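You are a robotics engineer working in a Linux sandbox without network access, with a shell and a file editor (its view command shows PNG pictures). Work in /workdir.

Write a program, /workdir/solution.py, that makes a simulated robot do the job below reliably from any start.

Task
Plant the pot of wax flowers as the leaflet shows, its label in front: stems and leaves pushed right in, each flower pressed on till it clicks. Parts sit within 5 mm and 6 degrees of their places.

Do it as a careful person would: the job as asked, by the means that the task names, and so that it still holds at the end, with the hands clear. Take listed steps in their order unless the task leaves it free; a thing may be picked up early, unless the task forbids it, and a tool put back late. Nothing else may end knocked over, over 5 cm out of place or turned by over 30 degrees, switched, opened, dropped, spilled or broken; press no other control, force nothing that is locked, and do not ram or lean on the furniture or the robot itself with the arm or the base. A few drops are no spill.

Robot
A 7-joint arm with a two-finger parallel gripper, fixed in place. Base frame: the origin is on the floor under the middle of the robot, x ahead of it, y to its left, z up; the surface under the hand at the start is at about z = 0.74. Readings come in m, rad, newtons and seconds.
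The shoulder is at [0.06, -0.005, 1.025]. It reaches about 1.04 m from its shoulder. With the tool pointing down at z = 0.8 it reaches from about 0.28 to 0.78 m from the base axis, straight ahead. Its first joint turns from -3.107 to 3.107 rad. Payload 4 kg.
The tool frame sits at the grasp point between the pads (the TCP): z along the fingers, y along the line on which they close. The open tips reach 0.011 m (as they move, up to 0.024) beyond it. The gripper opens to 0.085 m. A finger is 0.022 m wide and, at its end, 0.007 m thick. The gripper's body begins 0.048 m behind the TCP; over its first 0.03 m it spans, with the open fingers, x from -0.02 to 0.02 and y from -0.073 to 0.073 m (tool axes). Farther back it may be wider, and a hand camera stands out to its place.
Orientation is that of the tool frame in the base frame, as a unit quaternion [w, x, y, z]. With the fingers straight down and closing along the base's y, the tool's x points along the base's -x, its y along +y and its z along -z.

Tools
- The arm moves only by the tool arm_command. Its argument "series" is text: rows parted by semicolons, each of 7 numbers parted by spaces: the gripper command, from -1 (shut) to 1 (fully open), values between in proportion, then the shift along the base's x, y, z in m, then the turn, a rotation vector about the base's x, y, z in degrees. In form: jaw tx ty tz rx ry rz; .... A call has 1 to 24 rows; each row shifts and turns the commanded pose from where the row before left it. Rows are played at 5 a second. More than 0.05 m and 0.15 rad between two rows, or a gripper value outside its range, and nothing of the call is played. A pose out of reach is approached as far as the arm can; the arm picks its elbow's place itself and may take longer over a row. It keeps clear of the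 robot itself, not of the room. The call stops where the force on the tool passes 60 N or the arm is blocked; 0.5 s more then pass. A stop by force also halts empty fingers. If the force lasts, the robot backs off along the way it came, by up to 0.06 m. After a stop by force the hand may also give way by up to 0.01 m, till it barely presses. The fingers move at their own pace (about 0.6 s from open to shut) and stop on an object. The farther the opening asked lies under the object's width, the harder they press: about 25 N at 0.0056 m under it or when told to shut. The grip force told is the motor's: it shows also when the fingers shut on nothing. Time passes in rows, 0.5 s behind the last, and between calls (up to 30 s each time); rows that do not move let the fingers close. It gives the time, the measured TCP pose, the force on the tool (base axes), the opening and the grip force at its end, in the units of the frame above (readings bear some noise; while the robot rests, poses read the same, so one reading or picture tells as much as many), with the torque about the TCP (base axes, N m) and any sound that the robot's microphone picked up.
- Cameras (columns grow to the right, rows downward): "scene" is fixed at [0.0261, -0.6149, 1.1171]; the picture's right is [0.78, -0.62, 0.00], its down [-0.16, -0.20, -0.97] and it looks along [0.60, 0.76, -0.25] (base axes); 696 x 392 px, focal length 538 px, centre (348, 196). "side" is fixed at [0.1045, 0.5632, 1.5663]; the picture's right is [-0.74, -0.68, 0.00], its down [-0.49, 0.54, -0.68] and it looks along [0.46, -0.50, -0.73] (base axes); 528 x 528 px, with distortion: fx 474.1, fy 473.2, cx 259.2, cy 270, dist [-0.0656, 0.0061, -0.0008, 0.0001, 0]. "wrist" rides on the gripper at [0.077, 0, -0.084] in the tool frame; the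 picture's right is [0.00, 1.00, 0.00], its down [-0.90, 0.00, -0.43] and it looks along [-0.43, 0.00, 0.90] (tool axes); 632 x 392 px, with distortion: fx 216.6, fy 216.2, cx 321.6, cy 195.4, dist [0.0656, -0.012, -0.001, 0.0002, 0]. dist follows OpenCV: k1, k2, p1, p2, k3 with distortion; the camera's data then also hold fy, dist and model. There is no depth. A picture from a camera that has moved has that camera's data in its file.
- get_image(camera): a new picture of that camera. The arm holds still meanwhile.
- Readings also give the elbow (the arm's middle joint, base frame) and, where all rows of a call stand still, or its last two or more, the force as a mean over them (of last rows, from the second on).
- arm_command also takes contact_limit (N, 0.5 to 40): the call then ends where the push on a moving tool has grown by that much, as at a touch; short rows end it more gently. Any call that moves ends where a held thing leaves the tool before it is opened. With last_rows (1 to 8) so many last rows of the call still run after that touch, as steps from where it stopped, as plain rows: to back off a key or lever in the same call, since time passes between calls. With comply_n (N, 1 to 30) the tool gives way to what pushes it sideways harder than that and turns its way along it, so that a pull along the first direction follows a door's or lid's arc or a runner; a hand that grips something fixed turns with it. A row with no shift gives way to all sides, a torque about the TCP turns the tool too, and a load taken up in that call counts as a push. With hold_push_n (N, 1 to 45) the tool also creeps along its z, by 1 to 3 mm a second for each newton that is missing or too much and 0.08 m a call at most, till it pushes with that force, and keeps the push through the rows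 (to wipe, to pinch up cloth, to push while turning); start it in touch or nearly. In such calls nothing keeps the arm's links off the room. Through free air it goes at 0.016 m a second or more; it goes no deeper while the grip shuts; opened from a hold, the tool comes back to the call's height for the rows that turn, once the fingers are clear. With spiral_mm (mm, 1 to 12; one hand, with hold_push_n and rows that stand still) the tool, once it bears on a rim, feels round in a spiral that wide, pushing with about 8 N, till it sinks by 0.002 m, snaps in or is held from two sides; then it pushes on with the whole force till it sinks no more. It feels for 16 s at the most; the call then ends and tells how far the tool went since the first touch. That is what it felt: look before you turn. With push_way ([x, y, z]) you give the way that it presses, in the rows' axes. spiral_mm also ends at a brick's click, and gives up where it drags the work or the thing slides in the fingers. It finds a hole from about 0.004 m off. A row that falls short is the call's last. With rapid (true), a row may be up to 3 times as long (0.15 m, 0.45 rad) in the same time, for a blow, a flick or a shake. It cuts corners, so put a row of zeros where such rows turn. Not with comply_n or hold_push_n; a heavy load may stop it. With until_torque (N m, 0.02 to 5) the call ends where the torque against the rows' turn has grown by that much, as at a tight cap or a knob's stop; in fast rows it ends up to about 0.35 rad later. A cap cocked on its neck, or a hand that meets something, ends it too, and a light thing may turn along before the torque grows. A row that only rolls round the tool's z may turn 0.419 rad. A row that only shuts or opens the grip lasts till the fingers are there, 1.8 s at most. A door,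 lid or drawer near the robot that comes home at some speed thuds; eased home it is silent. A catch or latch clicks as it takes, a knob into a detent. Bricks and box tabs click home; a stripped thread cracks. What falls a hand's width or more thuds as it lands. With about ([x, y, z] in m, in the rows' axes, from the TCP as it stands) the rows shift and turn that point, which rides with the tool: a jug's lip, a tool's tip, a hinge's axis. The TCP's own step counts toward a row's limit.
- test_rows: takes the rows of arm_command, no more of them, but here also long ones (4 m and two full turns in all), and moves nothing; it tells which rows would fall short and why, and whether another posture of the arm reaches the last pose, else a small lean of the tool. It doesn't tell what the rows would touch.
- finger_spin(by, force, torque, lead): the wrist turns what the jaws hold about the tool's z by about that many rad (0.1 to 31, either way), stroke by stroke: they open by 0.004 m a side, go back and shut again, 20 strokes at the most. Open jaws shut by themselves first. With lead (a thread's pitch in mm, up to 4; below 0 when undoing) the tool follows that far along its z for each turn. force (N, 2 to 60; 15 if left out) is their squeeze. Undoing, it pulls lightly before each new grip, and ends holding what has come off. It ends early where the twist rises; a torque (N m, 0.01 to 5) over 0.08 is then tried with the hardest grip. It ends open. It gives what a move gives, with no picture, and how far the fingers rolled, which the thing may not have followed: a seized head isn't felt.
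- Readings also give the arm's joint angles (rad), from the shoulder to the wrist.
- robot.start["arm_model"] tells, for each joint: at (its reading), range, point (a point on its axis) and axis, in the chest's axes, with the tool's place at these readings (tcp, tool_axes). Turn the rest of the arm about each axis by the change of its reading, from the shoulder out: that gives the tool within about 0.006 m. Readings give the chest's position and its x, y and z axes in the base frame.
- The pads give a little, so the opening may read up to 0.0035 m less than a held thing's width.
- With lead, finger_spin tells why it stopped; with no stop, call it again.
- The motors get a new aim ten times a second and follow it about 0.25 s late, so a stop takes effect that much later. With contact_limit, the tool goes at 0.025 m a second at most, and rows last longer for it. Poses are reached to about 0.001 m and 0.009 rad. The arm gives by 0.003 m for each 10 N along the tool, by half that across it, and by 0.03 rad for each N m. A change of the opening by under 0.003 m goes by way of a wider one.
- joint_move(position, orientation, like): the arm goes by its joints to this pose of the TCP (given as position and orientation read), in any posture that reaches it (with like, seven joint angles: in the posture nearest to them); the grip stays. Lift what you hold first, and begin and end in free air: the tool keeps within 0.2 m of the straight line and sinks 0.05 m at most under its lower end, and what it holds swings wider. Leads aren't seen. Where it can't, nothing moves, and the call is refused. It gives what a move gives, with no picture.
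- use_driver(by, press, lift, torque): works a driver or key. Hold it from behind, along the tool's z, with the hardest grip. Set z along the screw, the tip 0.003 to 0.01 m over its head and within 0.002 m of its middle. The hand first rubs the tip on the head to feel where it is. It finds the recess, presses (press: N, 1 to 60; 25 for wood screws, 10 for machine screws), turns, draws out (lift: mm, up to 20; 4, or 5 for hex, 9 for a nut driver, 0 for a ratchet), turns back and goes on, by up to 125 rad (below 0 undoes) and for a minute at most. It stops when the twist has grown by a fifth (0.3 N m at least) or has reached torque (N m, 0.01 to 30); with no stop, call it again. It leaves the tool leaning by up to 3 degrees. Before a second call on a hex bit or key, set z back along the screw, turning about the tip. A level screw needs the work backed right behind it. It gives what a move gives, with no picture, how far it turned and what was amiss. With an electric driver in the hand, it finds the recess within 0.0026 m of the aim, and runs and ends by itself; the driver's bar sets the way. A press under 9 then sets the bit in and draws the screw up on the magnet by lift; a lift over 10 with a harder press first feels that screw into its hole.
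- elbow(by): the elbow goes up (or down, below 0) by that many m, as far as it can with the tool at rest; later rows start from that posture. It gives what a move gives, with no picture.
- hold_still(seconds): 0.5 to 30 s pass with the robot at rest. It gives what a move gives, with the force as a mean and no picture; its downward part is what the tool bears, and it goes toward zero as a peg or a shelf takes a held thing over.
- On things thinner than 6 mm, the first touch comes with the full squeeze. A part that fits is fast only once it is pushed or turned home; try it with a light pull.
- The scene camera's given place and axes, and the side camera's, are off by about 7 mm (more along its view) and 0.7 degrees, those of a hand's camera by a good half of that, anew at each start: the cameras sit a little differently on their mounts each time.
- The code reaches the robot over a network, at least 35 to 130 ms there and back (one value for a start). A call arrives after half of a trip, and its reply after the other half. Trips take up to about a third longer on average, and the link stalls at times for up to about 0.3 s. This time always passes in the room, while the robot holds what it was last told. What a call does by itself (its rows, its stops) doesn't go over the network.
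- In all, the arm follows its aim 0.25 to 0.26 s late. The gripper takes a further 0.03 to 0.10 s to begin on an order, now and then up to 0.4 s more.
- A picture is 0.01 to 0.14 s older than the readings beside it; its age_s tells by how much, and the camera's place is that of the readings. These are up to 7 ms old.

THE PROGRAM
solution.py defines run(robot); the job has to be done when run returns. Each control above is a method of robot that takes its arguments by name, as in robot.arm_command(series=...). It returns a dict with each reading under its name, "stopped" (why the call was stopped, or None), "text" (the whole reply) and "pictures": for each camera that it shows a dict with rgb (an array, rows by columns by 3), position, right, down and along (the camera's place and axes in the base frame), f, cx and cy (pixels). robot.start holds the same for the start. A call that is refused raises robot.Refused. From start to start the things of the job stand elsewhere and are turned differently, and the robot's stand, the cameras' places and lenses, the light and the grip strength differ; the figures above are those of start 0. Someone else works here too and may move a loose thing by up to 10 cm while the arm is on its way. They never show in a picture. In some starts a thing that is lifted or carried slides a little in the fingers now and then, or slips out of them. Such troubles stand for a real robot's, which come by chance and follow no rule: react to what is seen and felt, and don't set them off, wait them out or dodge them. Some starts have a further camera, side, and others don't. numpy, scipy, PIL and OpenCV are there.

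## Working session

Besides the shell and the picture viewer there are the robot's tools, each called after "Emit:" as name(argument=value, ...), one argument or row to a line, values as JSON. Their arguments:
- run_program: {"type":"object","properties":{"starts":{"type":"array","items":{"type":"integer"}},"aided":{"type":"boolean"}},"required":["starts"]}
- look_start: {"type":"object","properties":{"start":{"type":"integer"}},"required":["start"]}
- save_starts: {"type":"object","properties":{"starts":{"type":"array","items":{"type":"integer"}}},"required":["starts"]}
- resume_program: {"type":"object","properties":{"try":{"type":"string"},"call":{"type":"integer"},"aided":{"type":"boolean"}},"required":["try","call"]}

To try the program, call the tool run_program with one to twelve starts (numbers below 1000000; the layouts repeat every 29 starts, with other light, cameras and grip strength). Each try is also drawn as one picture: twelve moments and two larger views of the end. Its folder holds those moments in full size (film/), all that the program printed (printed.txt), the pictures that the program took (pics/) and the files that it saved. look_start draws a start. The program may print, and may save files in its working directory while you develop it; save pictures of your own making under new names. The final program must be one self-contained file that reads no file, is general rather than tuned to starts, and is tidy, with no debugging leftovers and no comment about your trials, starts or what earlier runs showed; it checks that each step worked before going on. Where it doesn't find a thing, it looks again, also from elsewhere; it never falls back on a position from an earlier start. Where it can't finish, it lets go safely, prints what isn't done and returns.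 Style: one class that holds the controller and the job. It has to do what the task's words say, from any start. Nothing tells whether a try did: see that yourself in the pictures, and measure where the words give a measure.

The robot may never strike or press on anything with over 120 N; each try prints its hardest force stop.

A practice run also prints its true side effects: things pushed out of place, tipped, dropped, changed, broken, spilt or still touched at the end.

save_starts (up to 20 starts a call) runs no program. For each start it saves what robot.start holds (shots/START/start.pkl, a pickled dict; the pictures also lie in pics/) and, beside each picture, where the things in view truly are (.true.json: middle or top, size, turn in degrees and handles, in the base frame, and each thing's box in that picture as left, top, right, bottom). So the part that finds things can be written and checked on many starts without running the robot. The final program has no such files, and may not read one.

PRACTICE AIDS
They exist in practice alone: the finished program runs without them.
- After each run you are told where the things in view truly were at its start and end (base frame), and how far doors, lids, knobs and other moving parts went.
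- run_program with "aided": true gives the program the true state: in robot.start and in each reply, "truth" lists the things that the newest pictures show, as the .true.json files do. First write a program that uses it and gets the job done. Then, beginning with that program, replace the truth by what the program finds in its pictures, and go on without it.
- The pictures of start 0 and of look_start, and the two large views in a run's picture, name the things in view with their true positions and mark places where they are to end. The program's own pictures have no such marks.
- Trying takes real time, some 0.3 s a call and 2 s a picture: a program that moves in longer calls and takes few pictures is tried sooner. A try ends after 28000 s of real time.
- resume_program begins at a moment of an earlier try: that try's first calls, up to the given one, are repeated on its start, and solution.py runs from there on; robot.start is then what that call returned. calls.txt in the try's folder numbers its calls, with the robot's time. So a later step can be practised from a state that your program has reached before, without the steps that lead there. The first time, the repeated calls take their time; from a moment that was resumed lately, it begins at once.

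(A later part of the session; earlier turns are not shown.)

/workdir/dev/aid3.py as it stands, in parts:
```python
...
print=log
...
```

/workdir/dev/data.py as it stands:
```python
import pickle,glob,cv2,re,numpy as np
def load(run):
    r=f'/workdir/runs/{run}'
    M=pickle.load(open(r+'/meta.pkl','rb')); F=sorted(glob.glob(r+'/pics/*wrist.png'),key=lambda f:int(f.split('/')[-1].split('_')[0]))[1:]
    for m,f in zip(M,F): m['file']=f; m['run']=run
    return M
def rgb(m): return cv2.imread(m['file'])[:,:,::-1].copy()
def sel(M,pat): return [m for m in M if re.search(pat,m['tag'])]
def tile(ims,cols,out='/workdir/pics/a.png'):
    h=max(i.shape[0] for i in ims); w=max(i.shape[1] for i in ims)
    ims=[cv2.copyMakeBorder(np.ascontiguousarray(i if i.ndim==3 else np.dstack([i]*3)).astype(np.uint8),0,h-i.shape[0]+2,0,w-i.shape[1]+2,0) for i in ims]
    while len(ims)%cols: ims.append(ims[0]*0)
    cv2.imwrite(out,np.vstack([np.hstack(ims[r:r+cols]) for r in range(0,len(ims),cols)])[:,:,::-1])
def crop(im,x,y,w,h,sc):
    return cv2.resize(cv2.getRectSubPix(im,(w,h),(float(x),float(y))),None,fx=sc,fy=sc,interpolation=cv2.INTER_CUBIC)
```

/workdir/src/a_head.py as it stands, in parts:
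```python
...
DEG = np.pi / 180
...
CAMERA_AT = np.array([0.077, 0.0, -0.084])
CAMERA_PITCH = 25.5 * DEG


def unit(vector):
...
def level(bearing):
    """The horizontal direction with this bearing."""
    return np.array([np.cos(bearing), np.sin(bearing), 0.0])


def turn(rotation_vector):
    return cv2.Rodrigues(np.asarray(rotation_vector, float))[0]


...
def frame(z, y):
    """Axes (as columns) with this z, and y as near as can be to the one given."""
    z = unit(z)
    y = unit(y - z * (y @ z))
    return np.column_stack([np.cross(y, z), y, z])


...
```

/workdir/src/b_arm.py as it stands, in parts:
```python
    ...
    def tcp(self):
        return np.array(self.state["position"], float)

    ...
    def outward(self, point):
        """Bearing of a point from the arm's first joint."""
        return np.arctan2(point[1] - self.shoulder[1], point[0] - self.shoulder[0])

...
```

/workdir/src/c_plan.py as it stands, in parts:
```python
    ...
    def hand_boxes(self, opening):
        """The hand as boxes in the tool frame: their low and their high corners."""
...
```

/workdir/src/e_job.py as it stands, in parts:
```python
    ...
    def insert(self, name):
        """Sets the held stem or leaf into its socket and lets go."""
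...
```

View /workdir/pics/a.png

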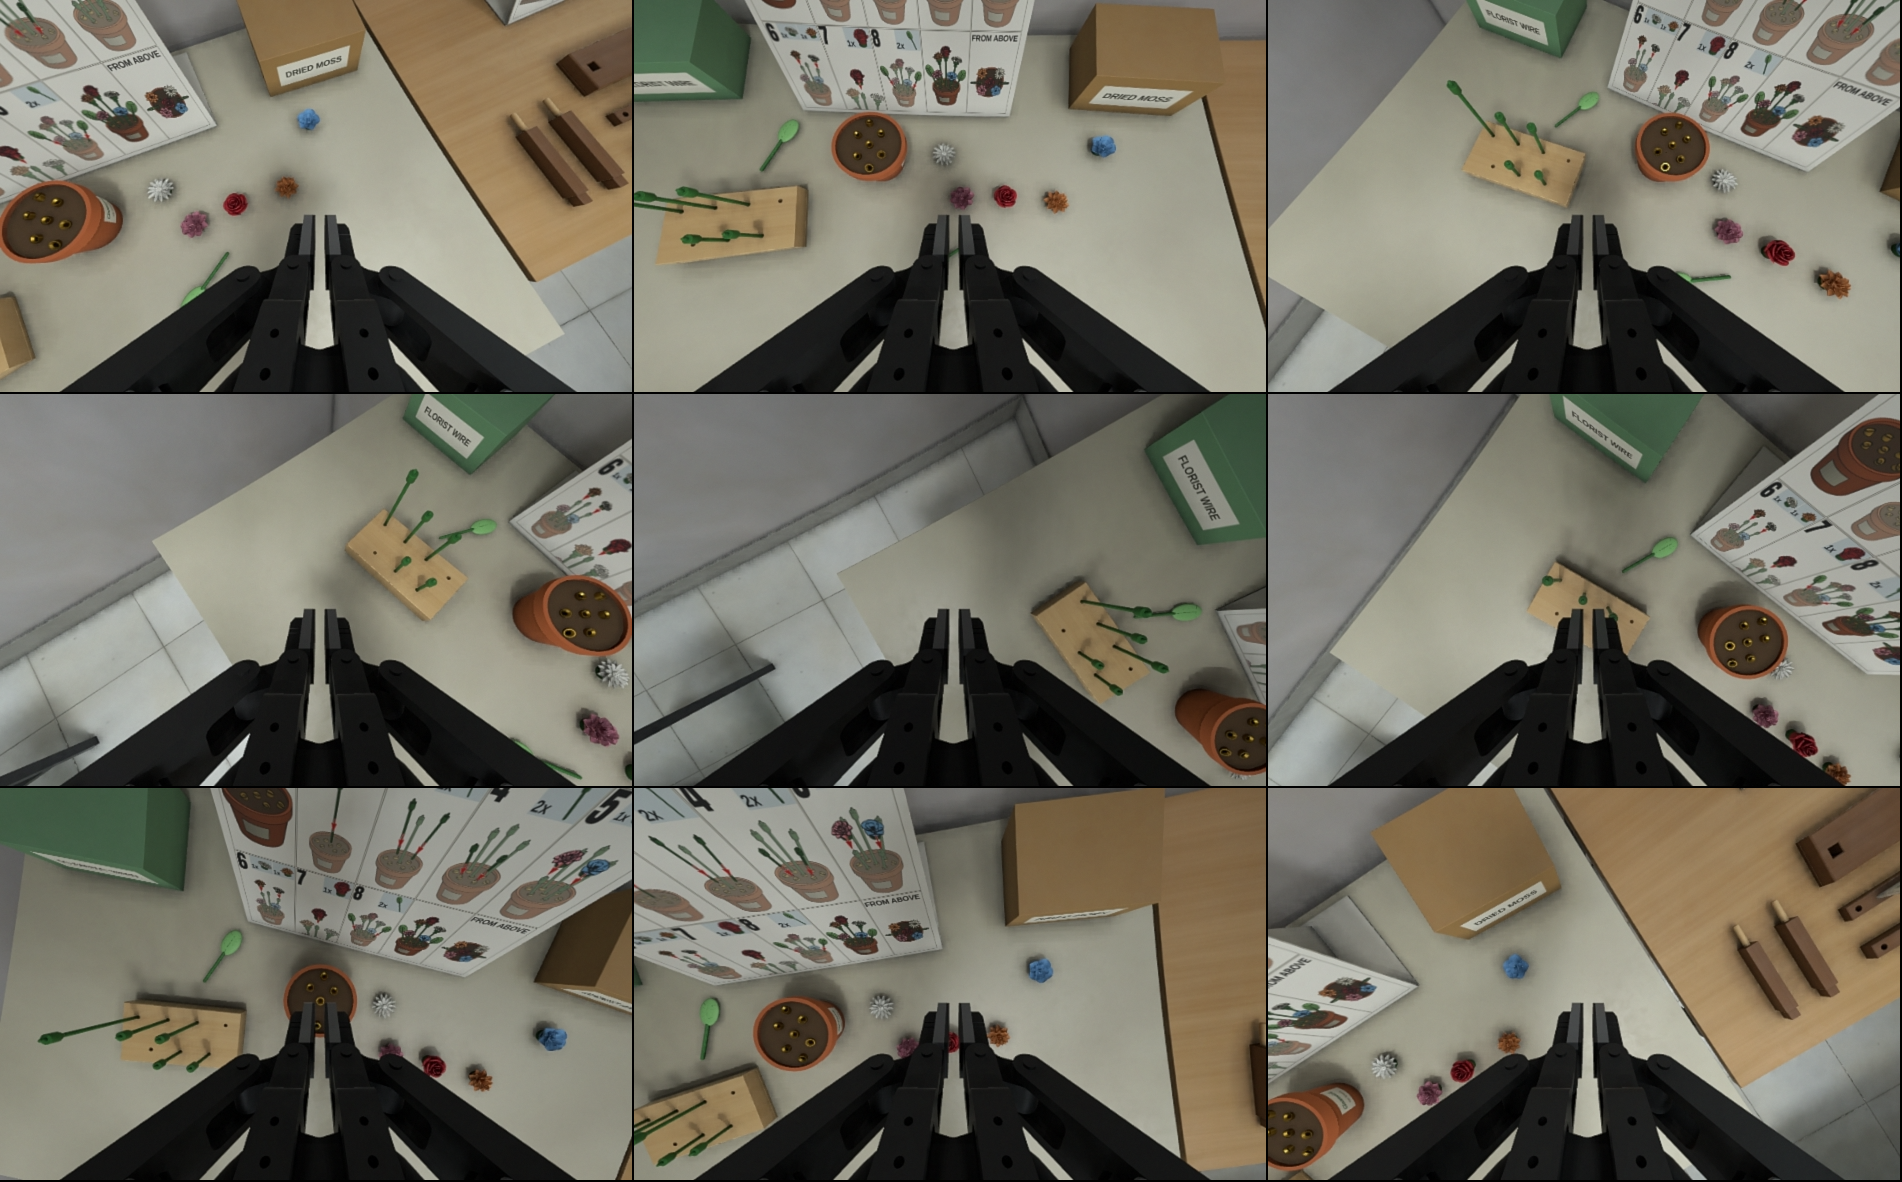

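```bash
cd /workdir; cat > /tmp/v.py <<'E'
import sys; sys.path.insert(0,'dev')
from data import *
M=load('024_start32')
print([ (i,m['tag']) for i,m in enumerate(M)])
S=sel(M,'long stem')
tile([rgb(m) for m in S],3)
E
python3 /tmp/v.py
```

```text
[(0, 'survey'), (1, 'survey'), (2, 'survey'), (3, 'survey'), (4, 'survey'), (5, 'cal'), (6, 'cal'), (7, 'cal'), (8, 'cal'), (9, 'potturn'), (10, 'cal'), (11, 'track long stem'), (12, 'track long stem'), (13, 'track long stem'), (14, 'gripped long stem'), (15, 'lifted long stem'), (16, 'hold long stem'), (17, 'hold long stem'), (18, 'hold long stem'), (19, 'inside long stem'), (20, 'placed long stem'), (21, 'track medium stem'), (22, 'track medium stem'), (23, 'track medium stem'), (24, 'gripped medium stem'), (25, 'lifted medium stem'), (26, 'hold medium stem'), (27, 'hold medium stem'), (28, 'hold medium stem'), (29, 'inside medium stem'), (30, 'placed medium stem'), (31, 'track medium stem'), (32, 'track medium stem'), (33, 'track medium stem'), (34, 'gripped medium stem'), (35, 'lifted medium stem'), (36, 'hold medium stem'), (37, 'hold medium stem'), (38, 'hold medium stem'), (39, 'inside medium stem'), (40, 'placed medium stem'), (41, 'track short stem'), (42, 'track short stem'), (43, 'track short stem'), (44, 'gripped short stem'), (45, 'lifted short stem'), (46, 'hold short stem'), (47, 'hold short stem'), (48, 'hold short stem'), (49, 'inside short stem'), (50, 'placed short stem'), (51, 'track short stem'), (52, 'track short stem'), (53, 'track short stem'), (54, 'gripped short stem'), (55, 'lifted short stem'), (56, 'hold short stem'), (57, 'hold short stem'), (58, 'hold short stem'), (59, 'inside short stem'), (60, 'placed short stem'), (61, 'track blue head'), (62, 'track blue head'), (63, 'track blue head'), (64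, 'gripped blue head'), (65, 'lifted blue head'), (66, 'hold blue head'), (67, 'hold blue head'), (68, 'placed blue head'), (69, 'track pink head'), (70, 'track pink head'), (71, 'track pink head'), (72, 'gripped pink head'), (73, 'lifted pink head'), (74, 'hold pink head'), (75, 'hold pink head'), (76, 'placed pink head'), (77, 'track white head'), (78, 'track white head'), (79, 'track white head'), (80, 'gripped white head'), (81, 'lifted white head'), (82, 'hold white head'), (83, 'hold white head'), (84, 'hold white head'), (85, 'placed white head'), (86, 'track orange head'), (87, 'track orange head'), (88, 'track orange head'), (89, 'gripped orange head'), (90, 'lifted orange head'), (91, 'hold orange head'), (92, 'hold orange head'), (93, 'hold orange head'), (94, 'hold orange head'), (95, 'hold orange head'), (96, 'hold orange head'), (97, 'hold orange head'), (98, 'track orange head'), (99, 'track orange head'), (100, 'track orange head'), (101, 'gripped orange head'), (102, 'lifted orange head'), (103, 'hold orange head'), (104, 'hold orange head'), (105, 'placed orange head'), (106, 'track red head'), (107, 'track red head'), (108, 'track red head'), (109, 'gripped red head'), (110, 'lifted red head'), (111, 'hold red head'), (112, 'hold red head'), (113, 'placed red head'), (114, 'track leaf'), (115, 'track leaf'), (116, 'track leaf'), (117, 'gripped leaf'), (118, 'lifted leaf'), (119, 'track leaf'), (120, 'track leaf'), (121, 'track leaf'), (122, 'gripped leaf'), (123, 'lifted leaf'), (124, 'hold leaf'), (125, 'hold leaf'), (126, 'hold leaf'), (127, 'inside leaf'), (128, 'released leaf'), (129, 'pinched leaf'), (130, 'pushed leaf'), (131, 'blade leaf'), (132, 'placed leaf'), (133, 'track leaf'), (134, 'track leaf'), (135, 'track leaf'), (136, 'gripped leaf'),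 (137, 'lifted leaf'), (138, 'track leaf'), (139, 'track leaf'), (140, 'track leaf'), (141, 'track leaf'), (142, 'gripped leaf'), (143, 'survey'), (144, 'survey'), (145, 'survey'), (146, 'survey'), (147, 'survey'), (148, 'dropped leaf'), (149, 'dropped leaf'), (150, 'dropped leaf'), (151, 'dropped leaf'), (152, 'track leaf'), (153, 'track leaf'), (154, 'track leaf'), (155, 'gripped leaf'), (156, 'lifted leaf'), (157, 'hold leaf'), (158, 'hold leaf'), (159, 'hold leaf'), (160, 'inside leaf'), (161, 'released leaf'), (162, 'pinched leaf'), (163, 'pushed leaf'), (164, 'blade leaf'), (165, 'placed leaf'), (166, 'end')]
```

View /workdir/pics/a.png

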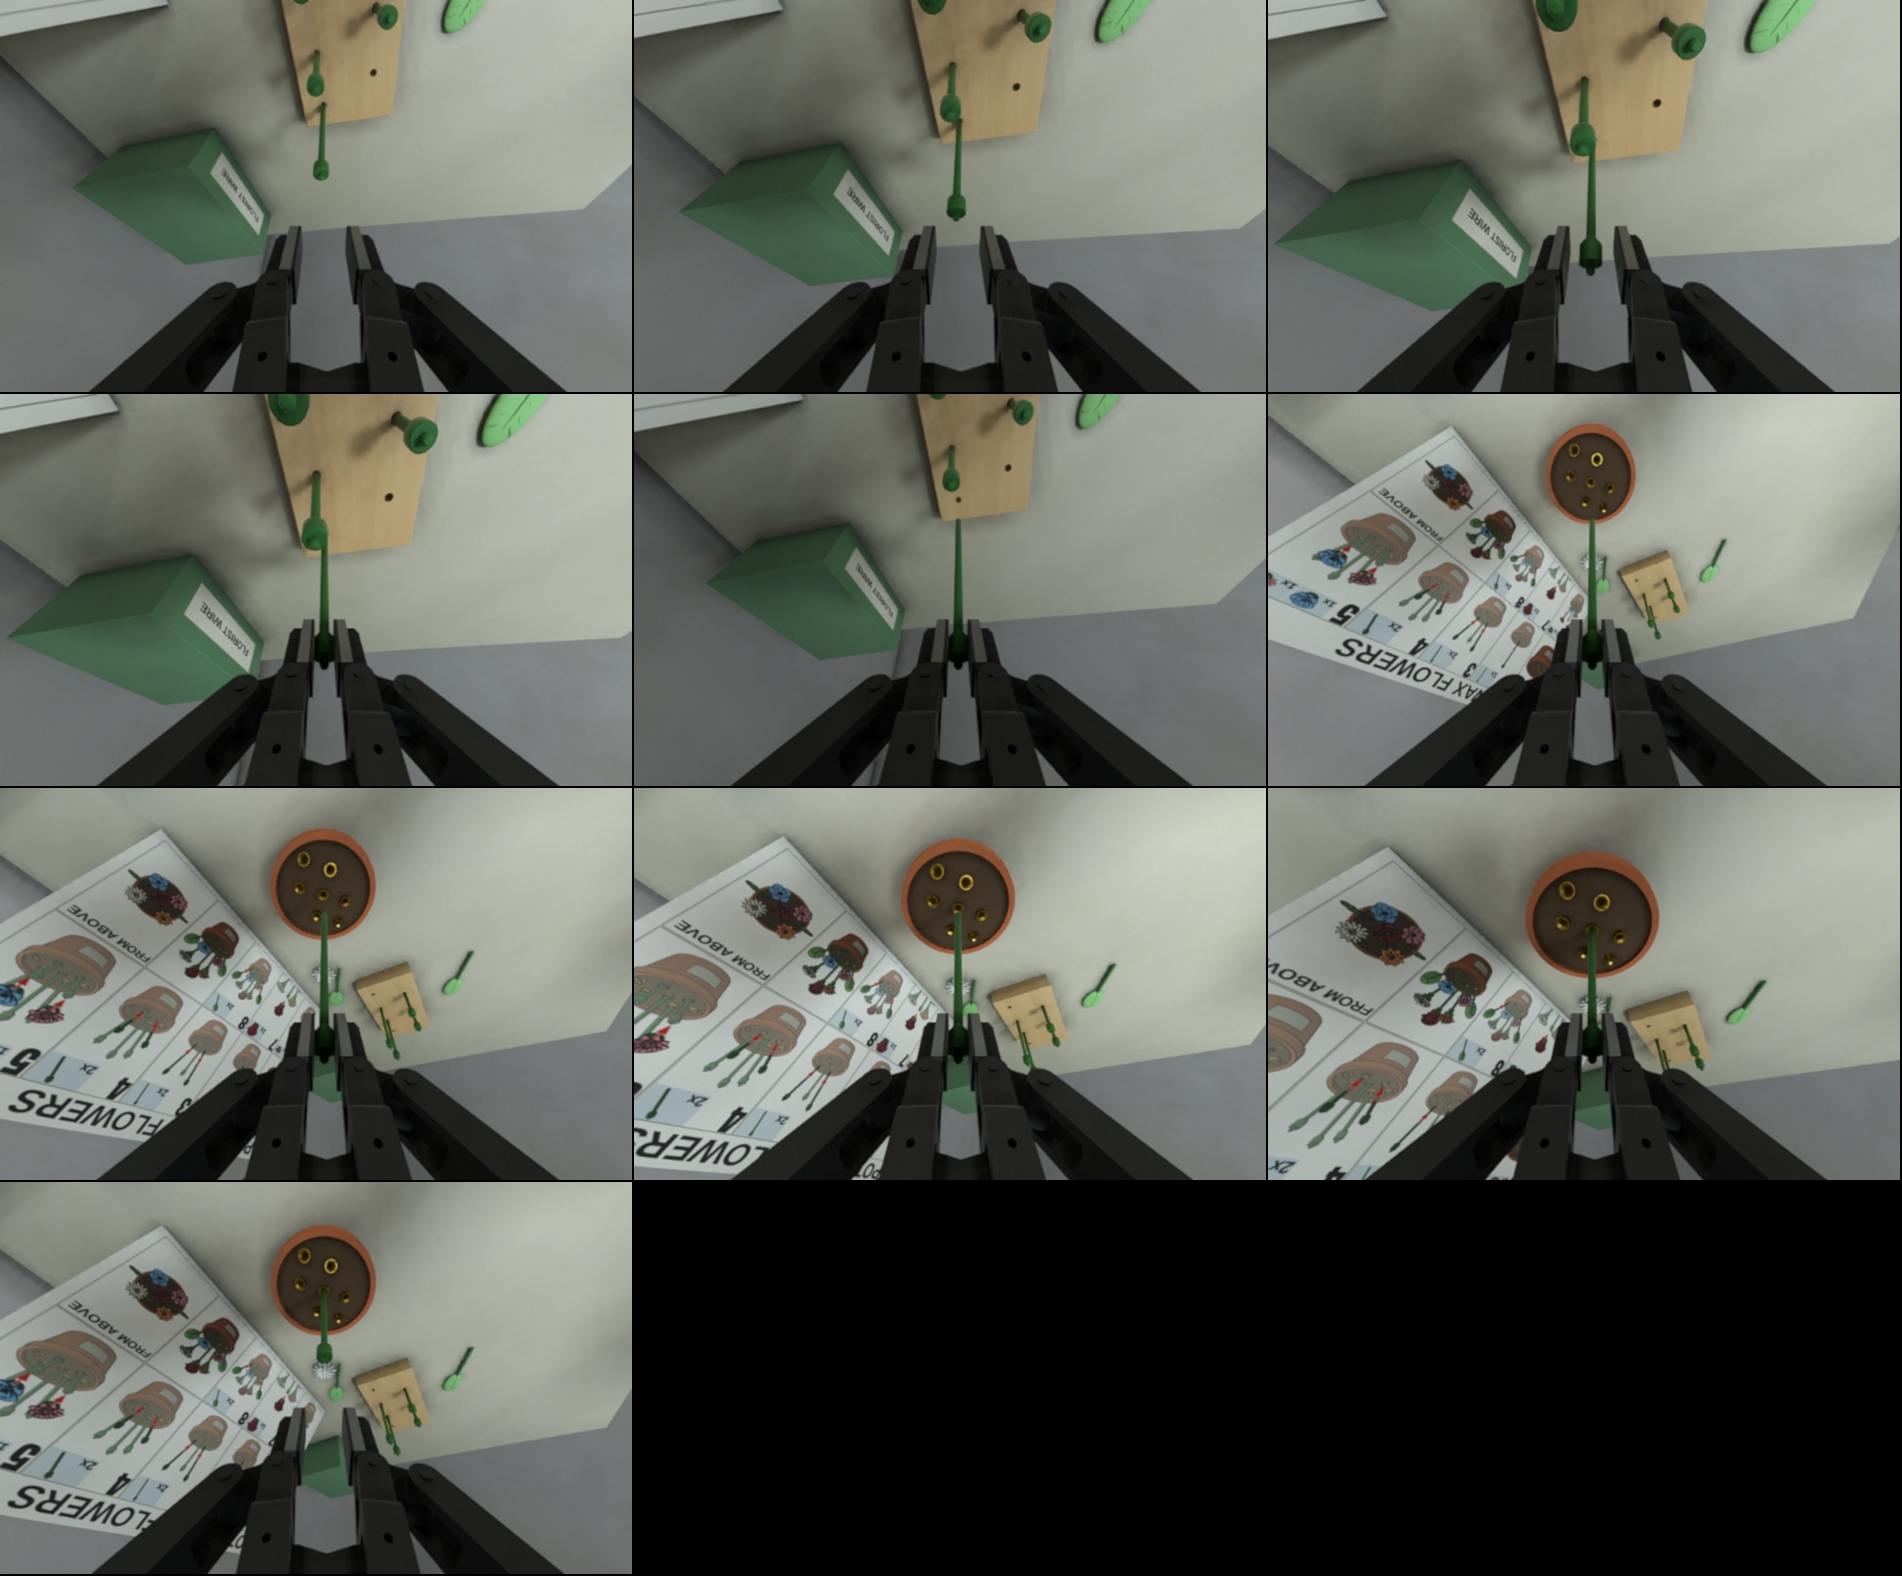

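```bash
cd /workdir; cat > /tmp/v.py <<'E'
import sys; sys.path.insert(0,'dev')
from data import *
M=load('024_start32')
I=[61,63,65,66,67,68,77,79,81,82,83,85,106,108,110,111,112,113,119,121,123,124,126,127,128,129,130,131,166,165]
tile([rgb(M[i])[20:330,165:480] for i in I],6)
E
python3 /tmp/v.py
```

```text
(no output)
```

View /workdir/pics/a.png

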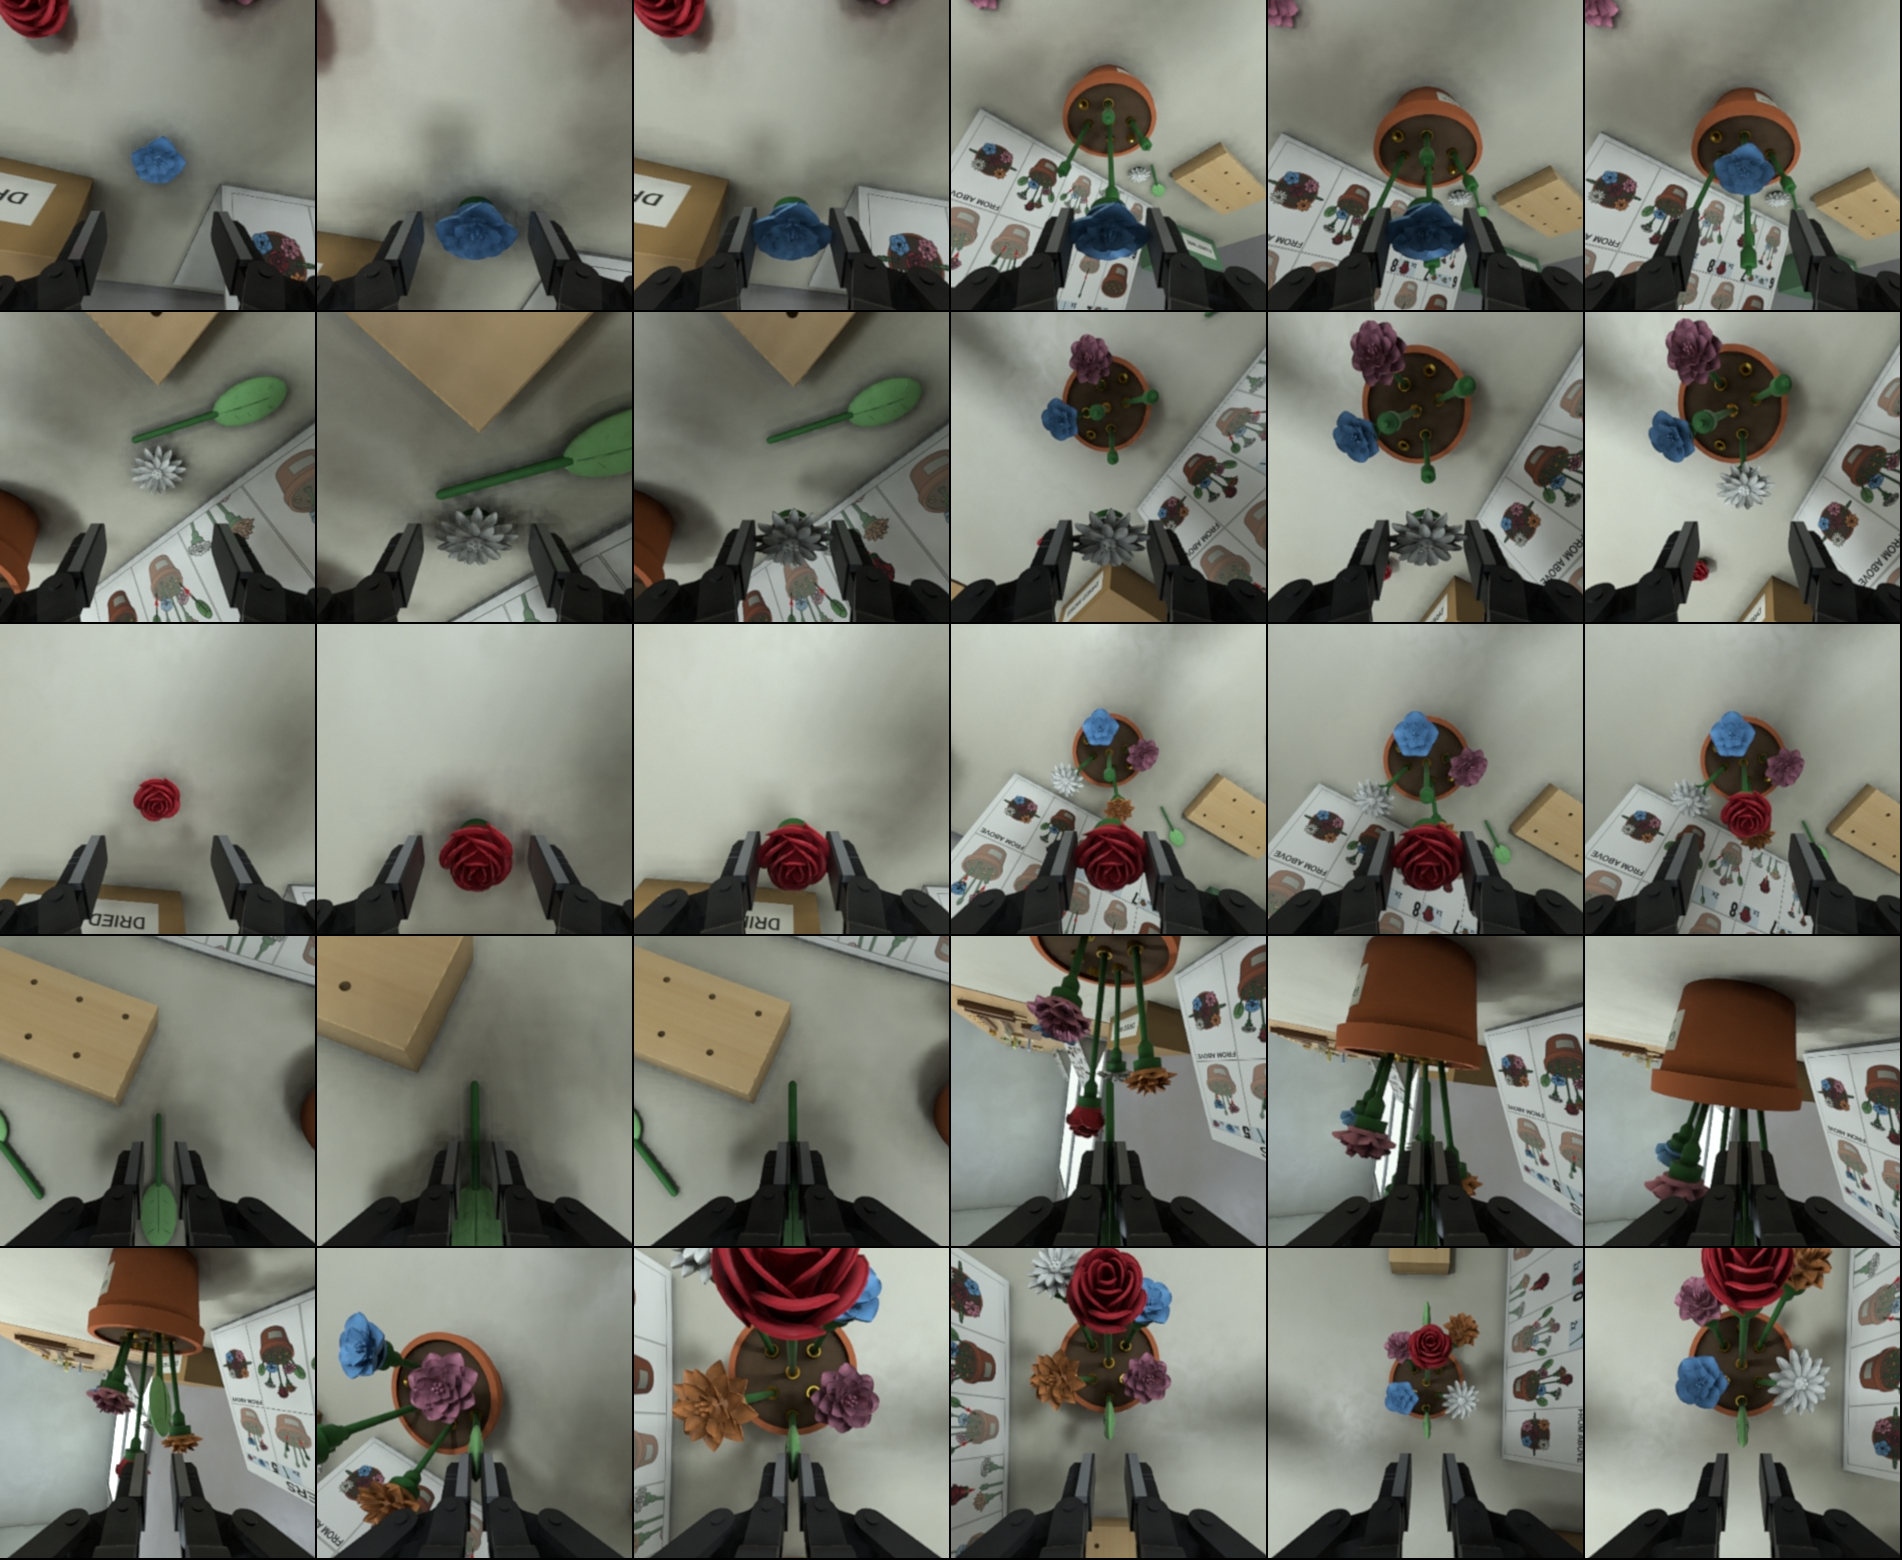

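```bash
cd /workdir; grep -h "SLID" runs/02[345]*/log.txt | cut -c1-150; cat > /tmp/v.py <<'E'
import sys; sys.path.insert(0,'dev')
from data import *
def proj(m,P):
    R=np.array([m['right'],m['down'],m['along']]); X=(np.atleast_2d(P)-m['position'])@R.T; x=X[:,:2]/X[:,2:]; r=(x**2).sum(1,keepdims=True); k=m['dist']
    return x*(1+k[0]*r+k[1]*r*r)*[m['f'],m['fy']]+[m['cx'],m['cy']]
ims=[]
for r in ('60','65','66','69','77'):
    M=load('025_start'+r)
    for m in sel(M,'dropped.*head'):
        x,y=map(float,m['tag'].split()[-2:]); t=min(m['truth'],key=lambda t:np.hypot(t['centre'][0]-x,t['centre'][1]-y))
        p=proj(m,t['centre'])[0]; im=crop(rgb(m),*p,56,56,3.3); cv2.putText(im,'%d'%t['tilt'],(2,14),0,.5,(255,255,0),1); ims.append(im)
tile(ims[:60],10)
E
python3 /tmp/v.py
```

```text
   !! SLID gripped 537.6 [-5.  -0.1  0.1] dtilt -1.0 w 0.0059 
   !! SLID lifted 539.4 [-4.8  0.3  0.3] dtilt -1.0 w 0.0059 
   !! SLID hold 488.5 [-0.7 -0.4 -0.3] dtilt -3.4 w 0.0059 
   !! SLID hold 495.2 [-1.2  0.1 -0.7] dtilt -3.9 w 0.0059 
   !! SLID hold 496.0 [-0.2  0.2 -0.9] dtilt -4.3 w 0.0059 
   !! SLID inside 501.8 [-0.7 -0.4 -0.2] dtilt -3.1 w 0.0059 
   !! SLID hold 401.3 [-0.4 -0.  -0.2] dtilt 3.6 w 0.0417 
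   !! SLID hold 411.3 [-0.1 -0.4  0.5] dtilt 4.5 w 0.0417 
   !! SLID hold 420.2 [ 0.4  0.1 -0.4] dtilt 3.9 w 0.0417 
   !! SLID hold 427.3 [-0.2 -0.1 -0.4] dtilt 7.1 w 0.0409 
   !! SLID hold 435.0 [-0.2 -0.6 -0.8] dtilt 6.9 w 0.0409 
   !! SLID gripped 568.7 [-1.4  0.5  3. ] dtilt -2.1 w 0.0056 
   !! SLID lifted 570.3 [-1.3  0.5  3.9] dtilt -1.9 w 0.0056 
   !! SLID hold 697.5 [-0.8 -0.6 -0.7] dtilt 128.8 w 0.0058 
   !! SLID hold 702.0 [-0.4 -0.3 -0.5] dtilt 127.8 w 0.0058 
   !! SLID hold 705.5 [-0.3 -0.3 -0.6] dtilt 127.7 w 0.0058 
   !! SLID hold 712.5 [-0.8 -0.2 -0.4] dtilt 128.0 w 0.0058 
   !! SLID hold 713.4 [-0.9 -0.2 -0.1] dtilt 127.8 w 0.0058 
   !! SLID hold 720.9 [-0.7 -0.4 -0.3] dtilt 129.1 w 0.0058 
   !! SLID hold 724.1 [-0.1 -0.2 -0.6] dtilt 129.1 w 0.0058 
   !! SLID hold 731.1 [-0.2  0.5 -0.6] dtilt 127.6 w 0.0058 
   !! SLID hold 734.4 [-0.6  0.2 -0.7] dtilt 129.1 w 0.0058 
   !! SLID hold 741.8 [-1.1  0.2 -0.2] dtilt 128.7 w 0.0058 
   !! SLID hold 745.0 [-0.7  0.1 -0.7] dtilt 128.8 w 0.0058 
   !! SLID hold 749.8 [-0.8 -0.3 -0.8] dtilt 129.1 w 0.0058 
   !! SLID hold 753.1 [-0.5 -0.3 -0.3] dtilt 129.1 w 0.0058 
   !! SLID hold 803.4 [-0.5  0.1  0. ] dtilt 130.1 w 0.0061 
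   !! SLID hold 808.0 [-0.  -0.4  0.4] dtilt 130.0 w 0.0061 
   !! SLID hold 811.4 [ 0.2 -0.   0.4] dtilt 130.1 w 0.0061 
   !! SLID hold 818.5 [-0.1 -0.4  0.1] dtilt 129.8 w 0.0061 
   !! SLID hold 819.3 [-0.5  0.4  0.6] dtilt 130.4 w 0.0061 
   !! SLID hold 826.4 [-0.3 -0.   0.2] dtilt 130.0 w 0.0061 
   !! SLID hold 829.6 [ 0.7 -0.2  1.2] dtilt 131.4 w 0.0061 
   !! SLID hold 836.5 [ 0.1 -0.1  0.5] dtilt 131.1 w 0.0061 
   !! SLID hold 839.8 [ 0.2 -0.6  0.2] dtilt 131.3 w 0.0061 
   !! SLID hold 846.9 [-0.5 -0.   0.6] dtilt 131.1 w 0.0061 
   !! SLID hold 847.9 [-0.3 -0.1  0.8] dtilt 129.8 w 0.0061 
   !! SLID hold 853.2 [-0.  -0.5  0.4] dtilt 131.0 w 0.0061 
   !! SLID hold 856.5 [-0.2 -0.2  0.5] dtilt 130.9 w 0.0061 
   !! SLID hold 975.2 [-1.2  0.7  0.3] dtilt 130.9 w 0.0063 
   !! SLID hold 980.0 [-1.2 -0.3  0.7] dtilt 130.8 w 0.0063 
   !! SLID hold 983.5 [-1.2  0.   0.6] dtilt 132.2 w 0.0063 
   !! SLID hold 990.6 [-0.8  0.2 -0.2] dtilt 130.9 w 0.0063 
   !! SLID hold 993.8 [-0.6  0.5  0.1] dtilt 130.8 w 0.0063 
   !! SLID hold 998.5 [-0.5 -0.2  0.7] dtilt 131.9 w 0.0063 
   !! SLID hold 1001.9 [-1.   0.2 -0.5] dtilt 131.9 w 0.0063 
   !! SLID hold 1008.9 [-0.8  0.5  1. ] dtilt 132.0 w 0.0063 
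   !! SLID hold 1012.2 [-0.7  0.4  0.6] dtilt 132.2 w 0.0063 
   !! SLID hold 1019.3 [-1.2  0.3 -0. ] dtilt 131.2 w 0.0063 
   !! SLID hold 1022.5 [-0.3 -0.6  0.5] dtilt 130.8 w 0.0063 
   !! SLID hold 1029.5 [-0.8  0.2  0.5] dtilt 130.9 w 0.0063 
   !! SLID hold 1030.5 [-1.  -0.4  0.6] dtilt 132.3 w 0.0063 
   !! SLID hold 1081.2 [0.3 0.4 1. ] dtilt 129.9 w 0.006 
   !! SLID hold 1085.8 [0.1 0.3 0.8] dtilt 129.7 w 0.006 
   !! SLID hold 1087.6 [-0.5 -0.   0.7] dtilt 130.1 w 0.006 
   !! SLID hold 1094.5 [ 0.1 -0.2  1.1] dtilt 131.5 w 0.006 
   !! SLID hold 1097.7 [-0.5 -0.   0.3] dtilt 129.8 w 0.006 
   !! SLID hold 1104.7 [-0.2  0.1  0.6] dtilt 129.9 w 0.006 
   !! SLID hold 1108.0 [-0.3 -0.1  1.2] dtilt 129.9 w 0.006 
   !! SLID hold 1113.6 [0.3 0.1 0.6] dtilt 129.9 w 0.006 
   !! SLID hold 1116.8 [-0.2  0.5  0.8] dtilt 131.0 w 0.006 
   !! SLID hold 1124.3 [-0.4  0.5  0.8] dtilt 131.4 w 0.006 
   !! SLID hold 1127.9 [0.4 0.1 0.9] dtilt 131.1 w 0.006 
   !! SLID hold 1134.9 [-0.3 -0.   0.4] dtilt 131.0 w 0.006 
   !! SLID hold 1135.8 [-0.3 -0.2  0.6] dtilt 131.0 w 0.006 
   !! SLID hold 1252.0 [-0.2 -0.6  0.5] dtilt 131.0 w 0.006 
   !! SLID hold 1256.5 [-0.2 -0.1  0.8] dtilt 129.8 w 0.006 
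   !! SLID hold 1260.1 [-1.1 -0.  -0.1] dtilt 131.2 w 0.006 
   !! SLID hold 1267.1 [0.1 0.4 0.1] dtilt 129.8 w 0.006 
   !! SLID hold 1268.1 [0.3 0.2 0.2] dtilt 131.1 w 0.006 
   !! SLID hold 1274.5 [-0.9 -0.5 -0.3] dtilt 131.2 w 0.006 
   !! SLID hold 1277.8 [-0.5  0.4 -0.4] dtilt 129.9 w 0.006 
   !! SLID hold 1284.8 [-0.4  0.4  0.3] dtilt 131.0 w 0.006 
   !! SLID hold 1288.1 [-0.6 -0.3  0.3] dtilt 130.9 w 0.006 
   !! SLID hold 1295.1 [ 0.  -0.5 -0.2] dtilt 131.4 w 0.006 
   !! SLID hold 1298.5 [-0.4 -0.1 -0.1] dtilt 131.0 w 0.006 
   !! SLID hold 1303.2 [-0.9 -0.3  0.4] dtilt 129.8 w 0.006 
   !! SLID hold 1306.5 [-0.3  0.  -0. ] dtilt 129.8 w 0.006 
   !! SLID lifted 183.8 [-0.7  0.1  3. ] dtilt -1.1 w 0.006 
   !! SLID lifted 254.6 [ 2.5 -0.1  3.1] dtilt 11.8 w 0.0447 
```

View /workdir/pics/a.png

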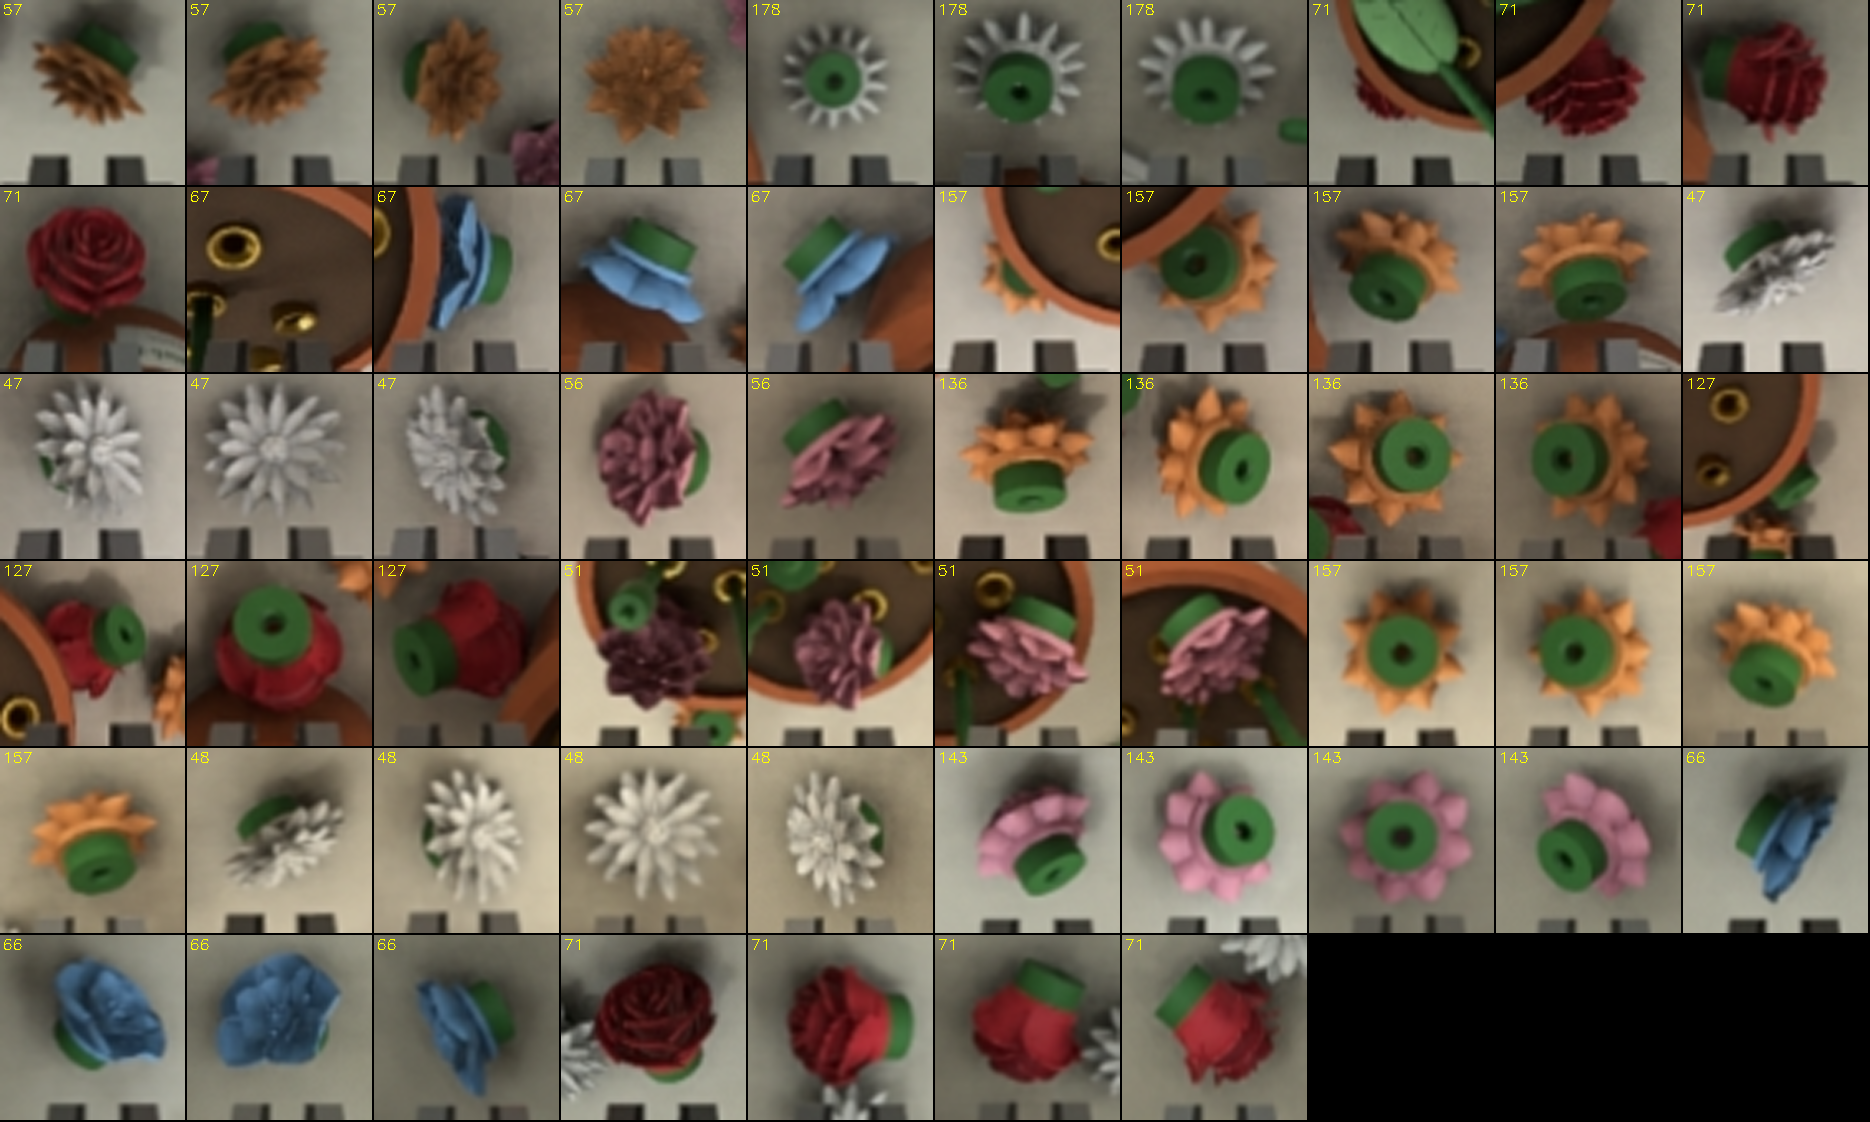

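```bash
cd /workdir; cat > dev/off.py <<'E'
import sys,pickle,time; sys.path.insert(0,'/workdir/dev')
from data import *
np.set_printoptions(precision=4,suppress=True,linewidth=200)
import os
for f in ('a_head','b_arm','c_plan','d_see'):
    pass
exec(compile(''.join(open(f'/workdir/src/{f}.py').read() for f in ('a_head','b_arm','c_plan','d_see')),'all','exec'))
NAMES={'red rose head':'red head','pink peony head':'pink head','orange succulent head':'orange head','blue blossom head':'blue head','white daisy head':'white head','leaf pick':'leaf'}
START=pickle.load(open('/workdir/shots/0/start.pkl','rb'))
class Rob:
    start=START
    def get_image(s,camera): return {'pictures':{'wrist':dict(s.m,rgb=rgb(s.m))},'text':''}
class Off(Florist):
    def __init__(s): super().__init__(Rob())
    def at(s,m):
        s.robot.m=m; s.state=dict(s.state,position=m['tcp'],orientation=np.roll(Rotation.from_matrix(m['R']).as_quat(),1),width=m['width'])
    def view(s,m):
        s.at(m); v=s.look(); v.m=m; return v
def truths(ms):
    T={}
    for m in ms:
        for t in m['truth']: T[(t['name'],tuple(t['centre']))]=dict(t,kind=NAMES.get(t['name'],t['name']))
    return list(T.values())
R25=['025_start%d'%i for i in (60,63,65,66,69,72,75,77,82,84)]
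R24=['024_start%d'%i for i in (32,44,51,57)]
R17=['016_start0','016_start1']+['017_start%d'%i for i in (2,6,10,18,24)]
E
cat > src/d_see.py <<'E'

    # ------------------------------------------------------------------ pictures

    def look(self):
        """A new picture from the wrist camera, freed of distortion."""
        picture = self.robot.get_image(camera="wrist")["pictures"]["wrist"]
        lens = np.array([[picture["f"], 0, picture["cx"]],
                         [0, picture.get("fy", picture["f"]), picture["cy"]], [0, 0, 1]], float)
        size = picture["rgb"].shape[1::-1]
        source = cv2.initUndistortRectifyMap(lens, np.array(picture.get("dist", np.zeros(5)), float),
                                             None, lens, size, cv2.CV_32FC1)
        rgb = cv2.remap(picture["rgb"].astype(np.float32), *source, cv2.INTER_CUBIC, borderMode=cv2.BORDER_REPLICATE)
        axes = frame(np.array(picture["along"], float), np.array(picture["down"], float))
        view = SimpleNamespace(rgb=np.maximum(rgb, 0), lens=lens, eye=np.array(picture["position"], float), axes=axes,
                               free=cv2.remap(np.ones(size[::-1], np.uint8), *source, cv2.INTER_NEAREST), maps={})
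        for low, high in list(zip(*self.hand_boxes(self.state["width"])))[:12]:
            self.blot(view, view.free, self.tcp + np.array(list(product(*zip(low, high)))) @ self.axes.T)
        return view

    def camera(self, view, mount=None):
        """Place and axes of the camera, corrected for how it sits on its mount."""
        mount = self.mount if mount is None else mount
        return view.eye + view.axes @ mount[:3], view.axes @ turn(mount[3:6])

    def project(self, view, points, mount=None):
        eye, axes = self.camera(view, mount)
        rays = (points - eye) @ (axes @ view.lens.T)
        return rays[..., :2] / np.maximum(rays[..., 2:], 0.002)

    def blot(self, view, mask, points):
        """Clears the part of a mask in which a convex body appears."""
        cv2.fillConvexPoly(mask, cv2.convexHull(np.round(self.project(view, points)).astype(np.int32)), 0)

    def flatten(self, view, picture, height):
        """A picture laid onto the plan's grid at this height over the table."""
        eye, axes = self.camera(view)
        origin = np.r_[self.corner, self.table + height] - eye
        mapping = view.lens @ axes.T @ np.column_stack([[0, CELL, 0], [CELL, 0, 0], origin])
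        return cv2.warpPerspective(picture, mapping, (CELLS, CELLS), flags=cv2.INTER_LINEAR | cv2.WARP_INVERSE_MAP)
E
python3 - <<'E'
s=open('/workdir/src/a_head.py').read()
s=s.replace('CAMERA_PITCH = 25.5 * DEG\n','CAMERA_PITCH = 25.5 * DEG\nCELL, CELLS = 0.003, 440                                    # the grid on which the table is mapped\n')
open('/workdir/src/a_head.py','w').write(s)
E
cat > /tmp/v.py <<'E'
exec(open('dev/off.py').read())
ims=[]
for r in R25[:4]+R25[8:]:
    M=load(r); S=sel(M,'^resurvey'); s=Off(); V=[s.view(m) for m in S]
    pot=[t for t in truths(S) if 'clay' in t['name']][0]['centre']; mid=s.outward(pot)
    s.corner=(s.shoulder+level(mid)*0.5)[:2]-CELL*CELLS/2
    P=np.array([s.flatten(v,v.rgb,0) for v in V]); W=np.array([s.flatten(v,v.free.astype(np.float32),0) for v in V])>0.99
    P[~W]=np.nan; im=np.nan_to_num(np.nanmedian(P,0))
    ims.append(cv2.resize(im[::-1,::-1],None,fx=1.4,fy=1.4))
    print(r,np.nanmedian(P[:,180:260,150:290],axis=(1,2)).round())
tile(ims,3)
v=V[0]; tile([v.rgb*(0.5+0.5*v.free[...,None])],1,'pics/b.png')
E
python3 /tmp/v.py 2>&1 | grep -v Warn | head -30
```

```text
  P[~W]=np.nan; im=np.nan_to_num(np.nanmedian(P,0))
025_start60 [[153. 151. 134.]
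 [154. 150. 131.]
 [139. 130. 114.]
 [150. 145. 127.]
 [134. 130. 102.]
 [142. 135. 118.]
 [145. 143. 123.]
 [130. 127. 102.]
 [140. 138. 116.]]
025_start63 [[153. 144. 126.]
 [147. 137. 119.]
 [132. 119. 104.]
 [149. 139. 120.]
 [134. 126.  97.]
 [125. 112.  94.]
 [146. 136. 118.]
 [102.  80.  53.]
 [148. 137. 123.]]
025_start65 [[159. 139. 119.]
 [156. 144. 120.]
 [155. 132. 105.]
 [156. 145. 113.]
 [152. 141. 107.]
 [163. 145. 114.]
 [179. 157. 128.]
 [139. 121. 105.]
 [160. 154. 141.]]
025_start66 [[155. 139. 109.]
 [134. 115.  87.]
```

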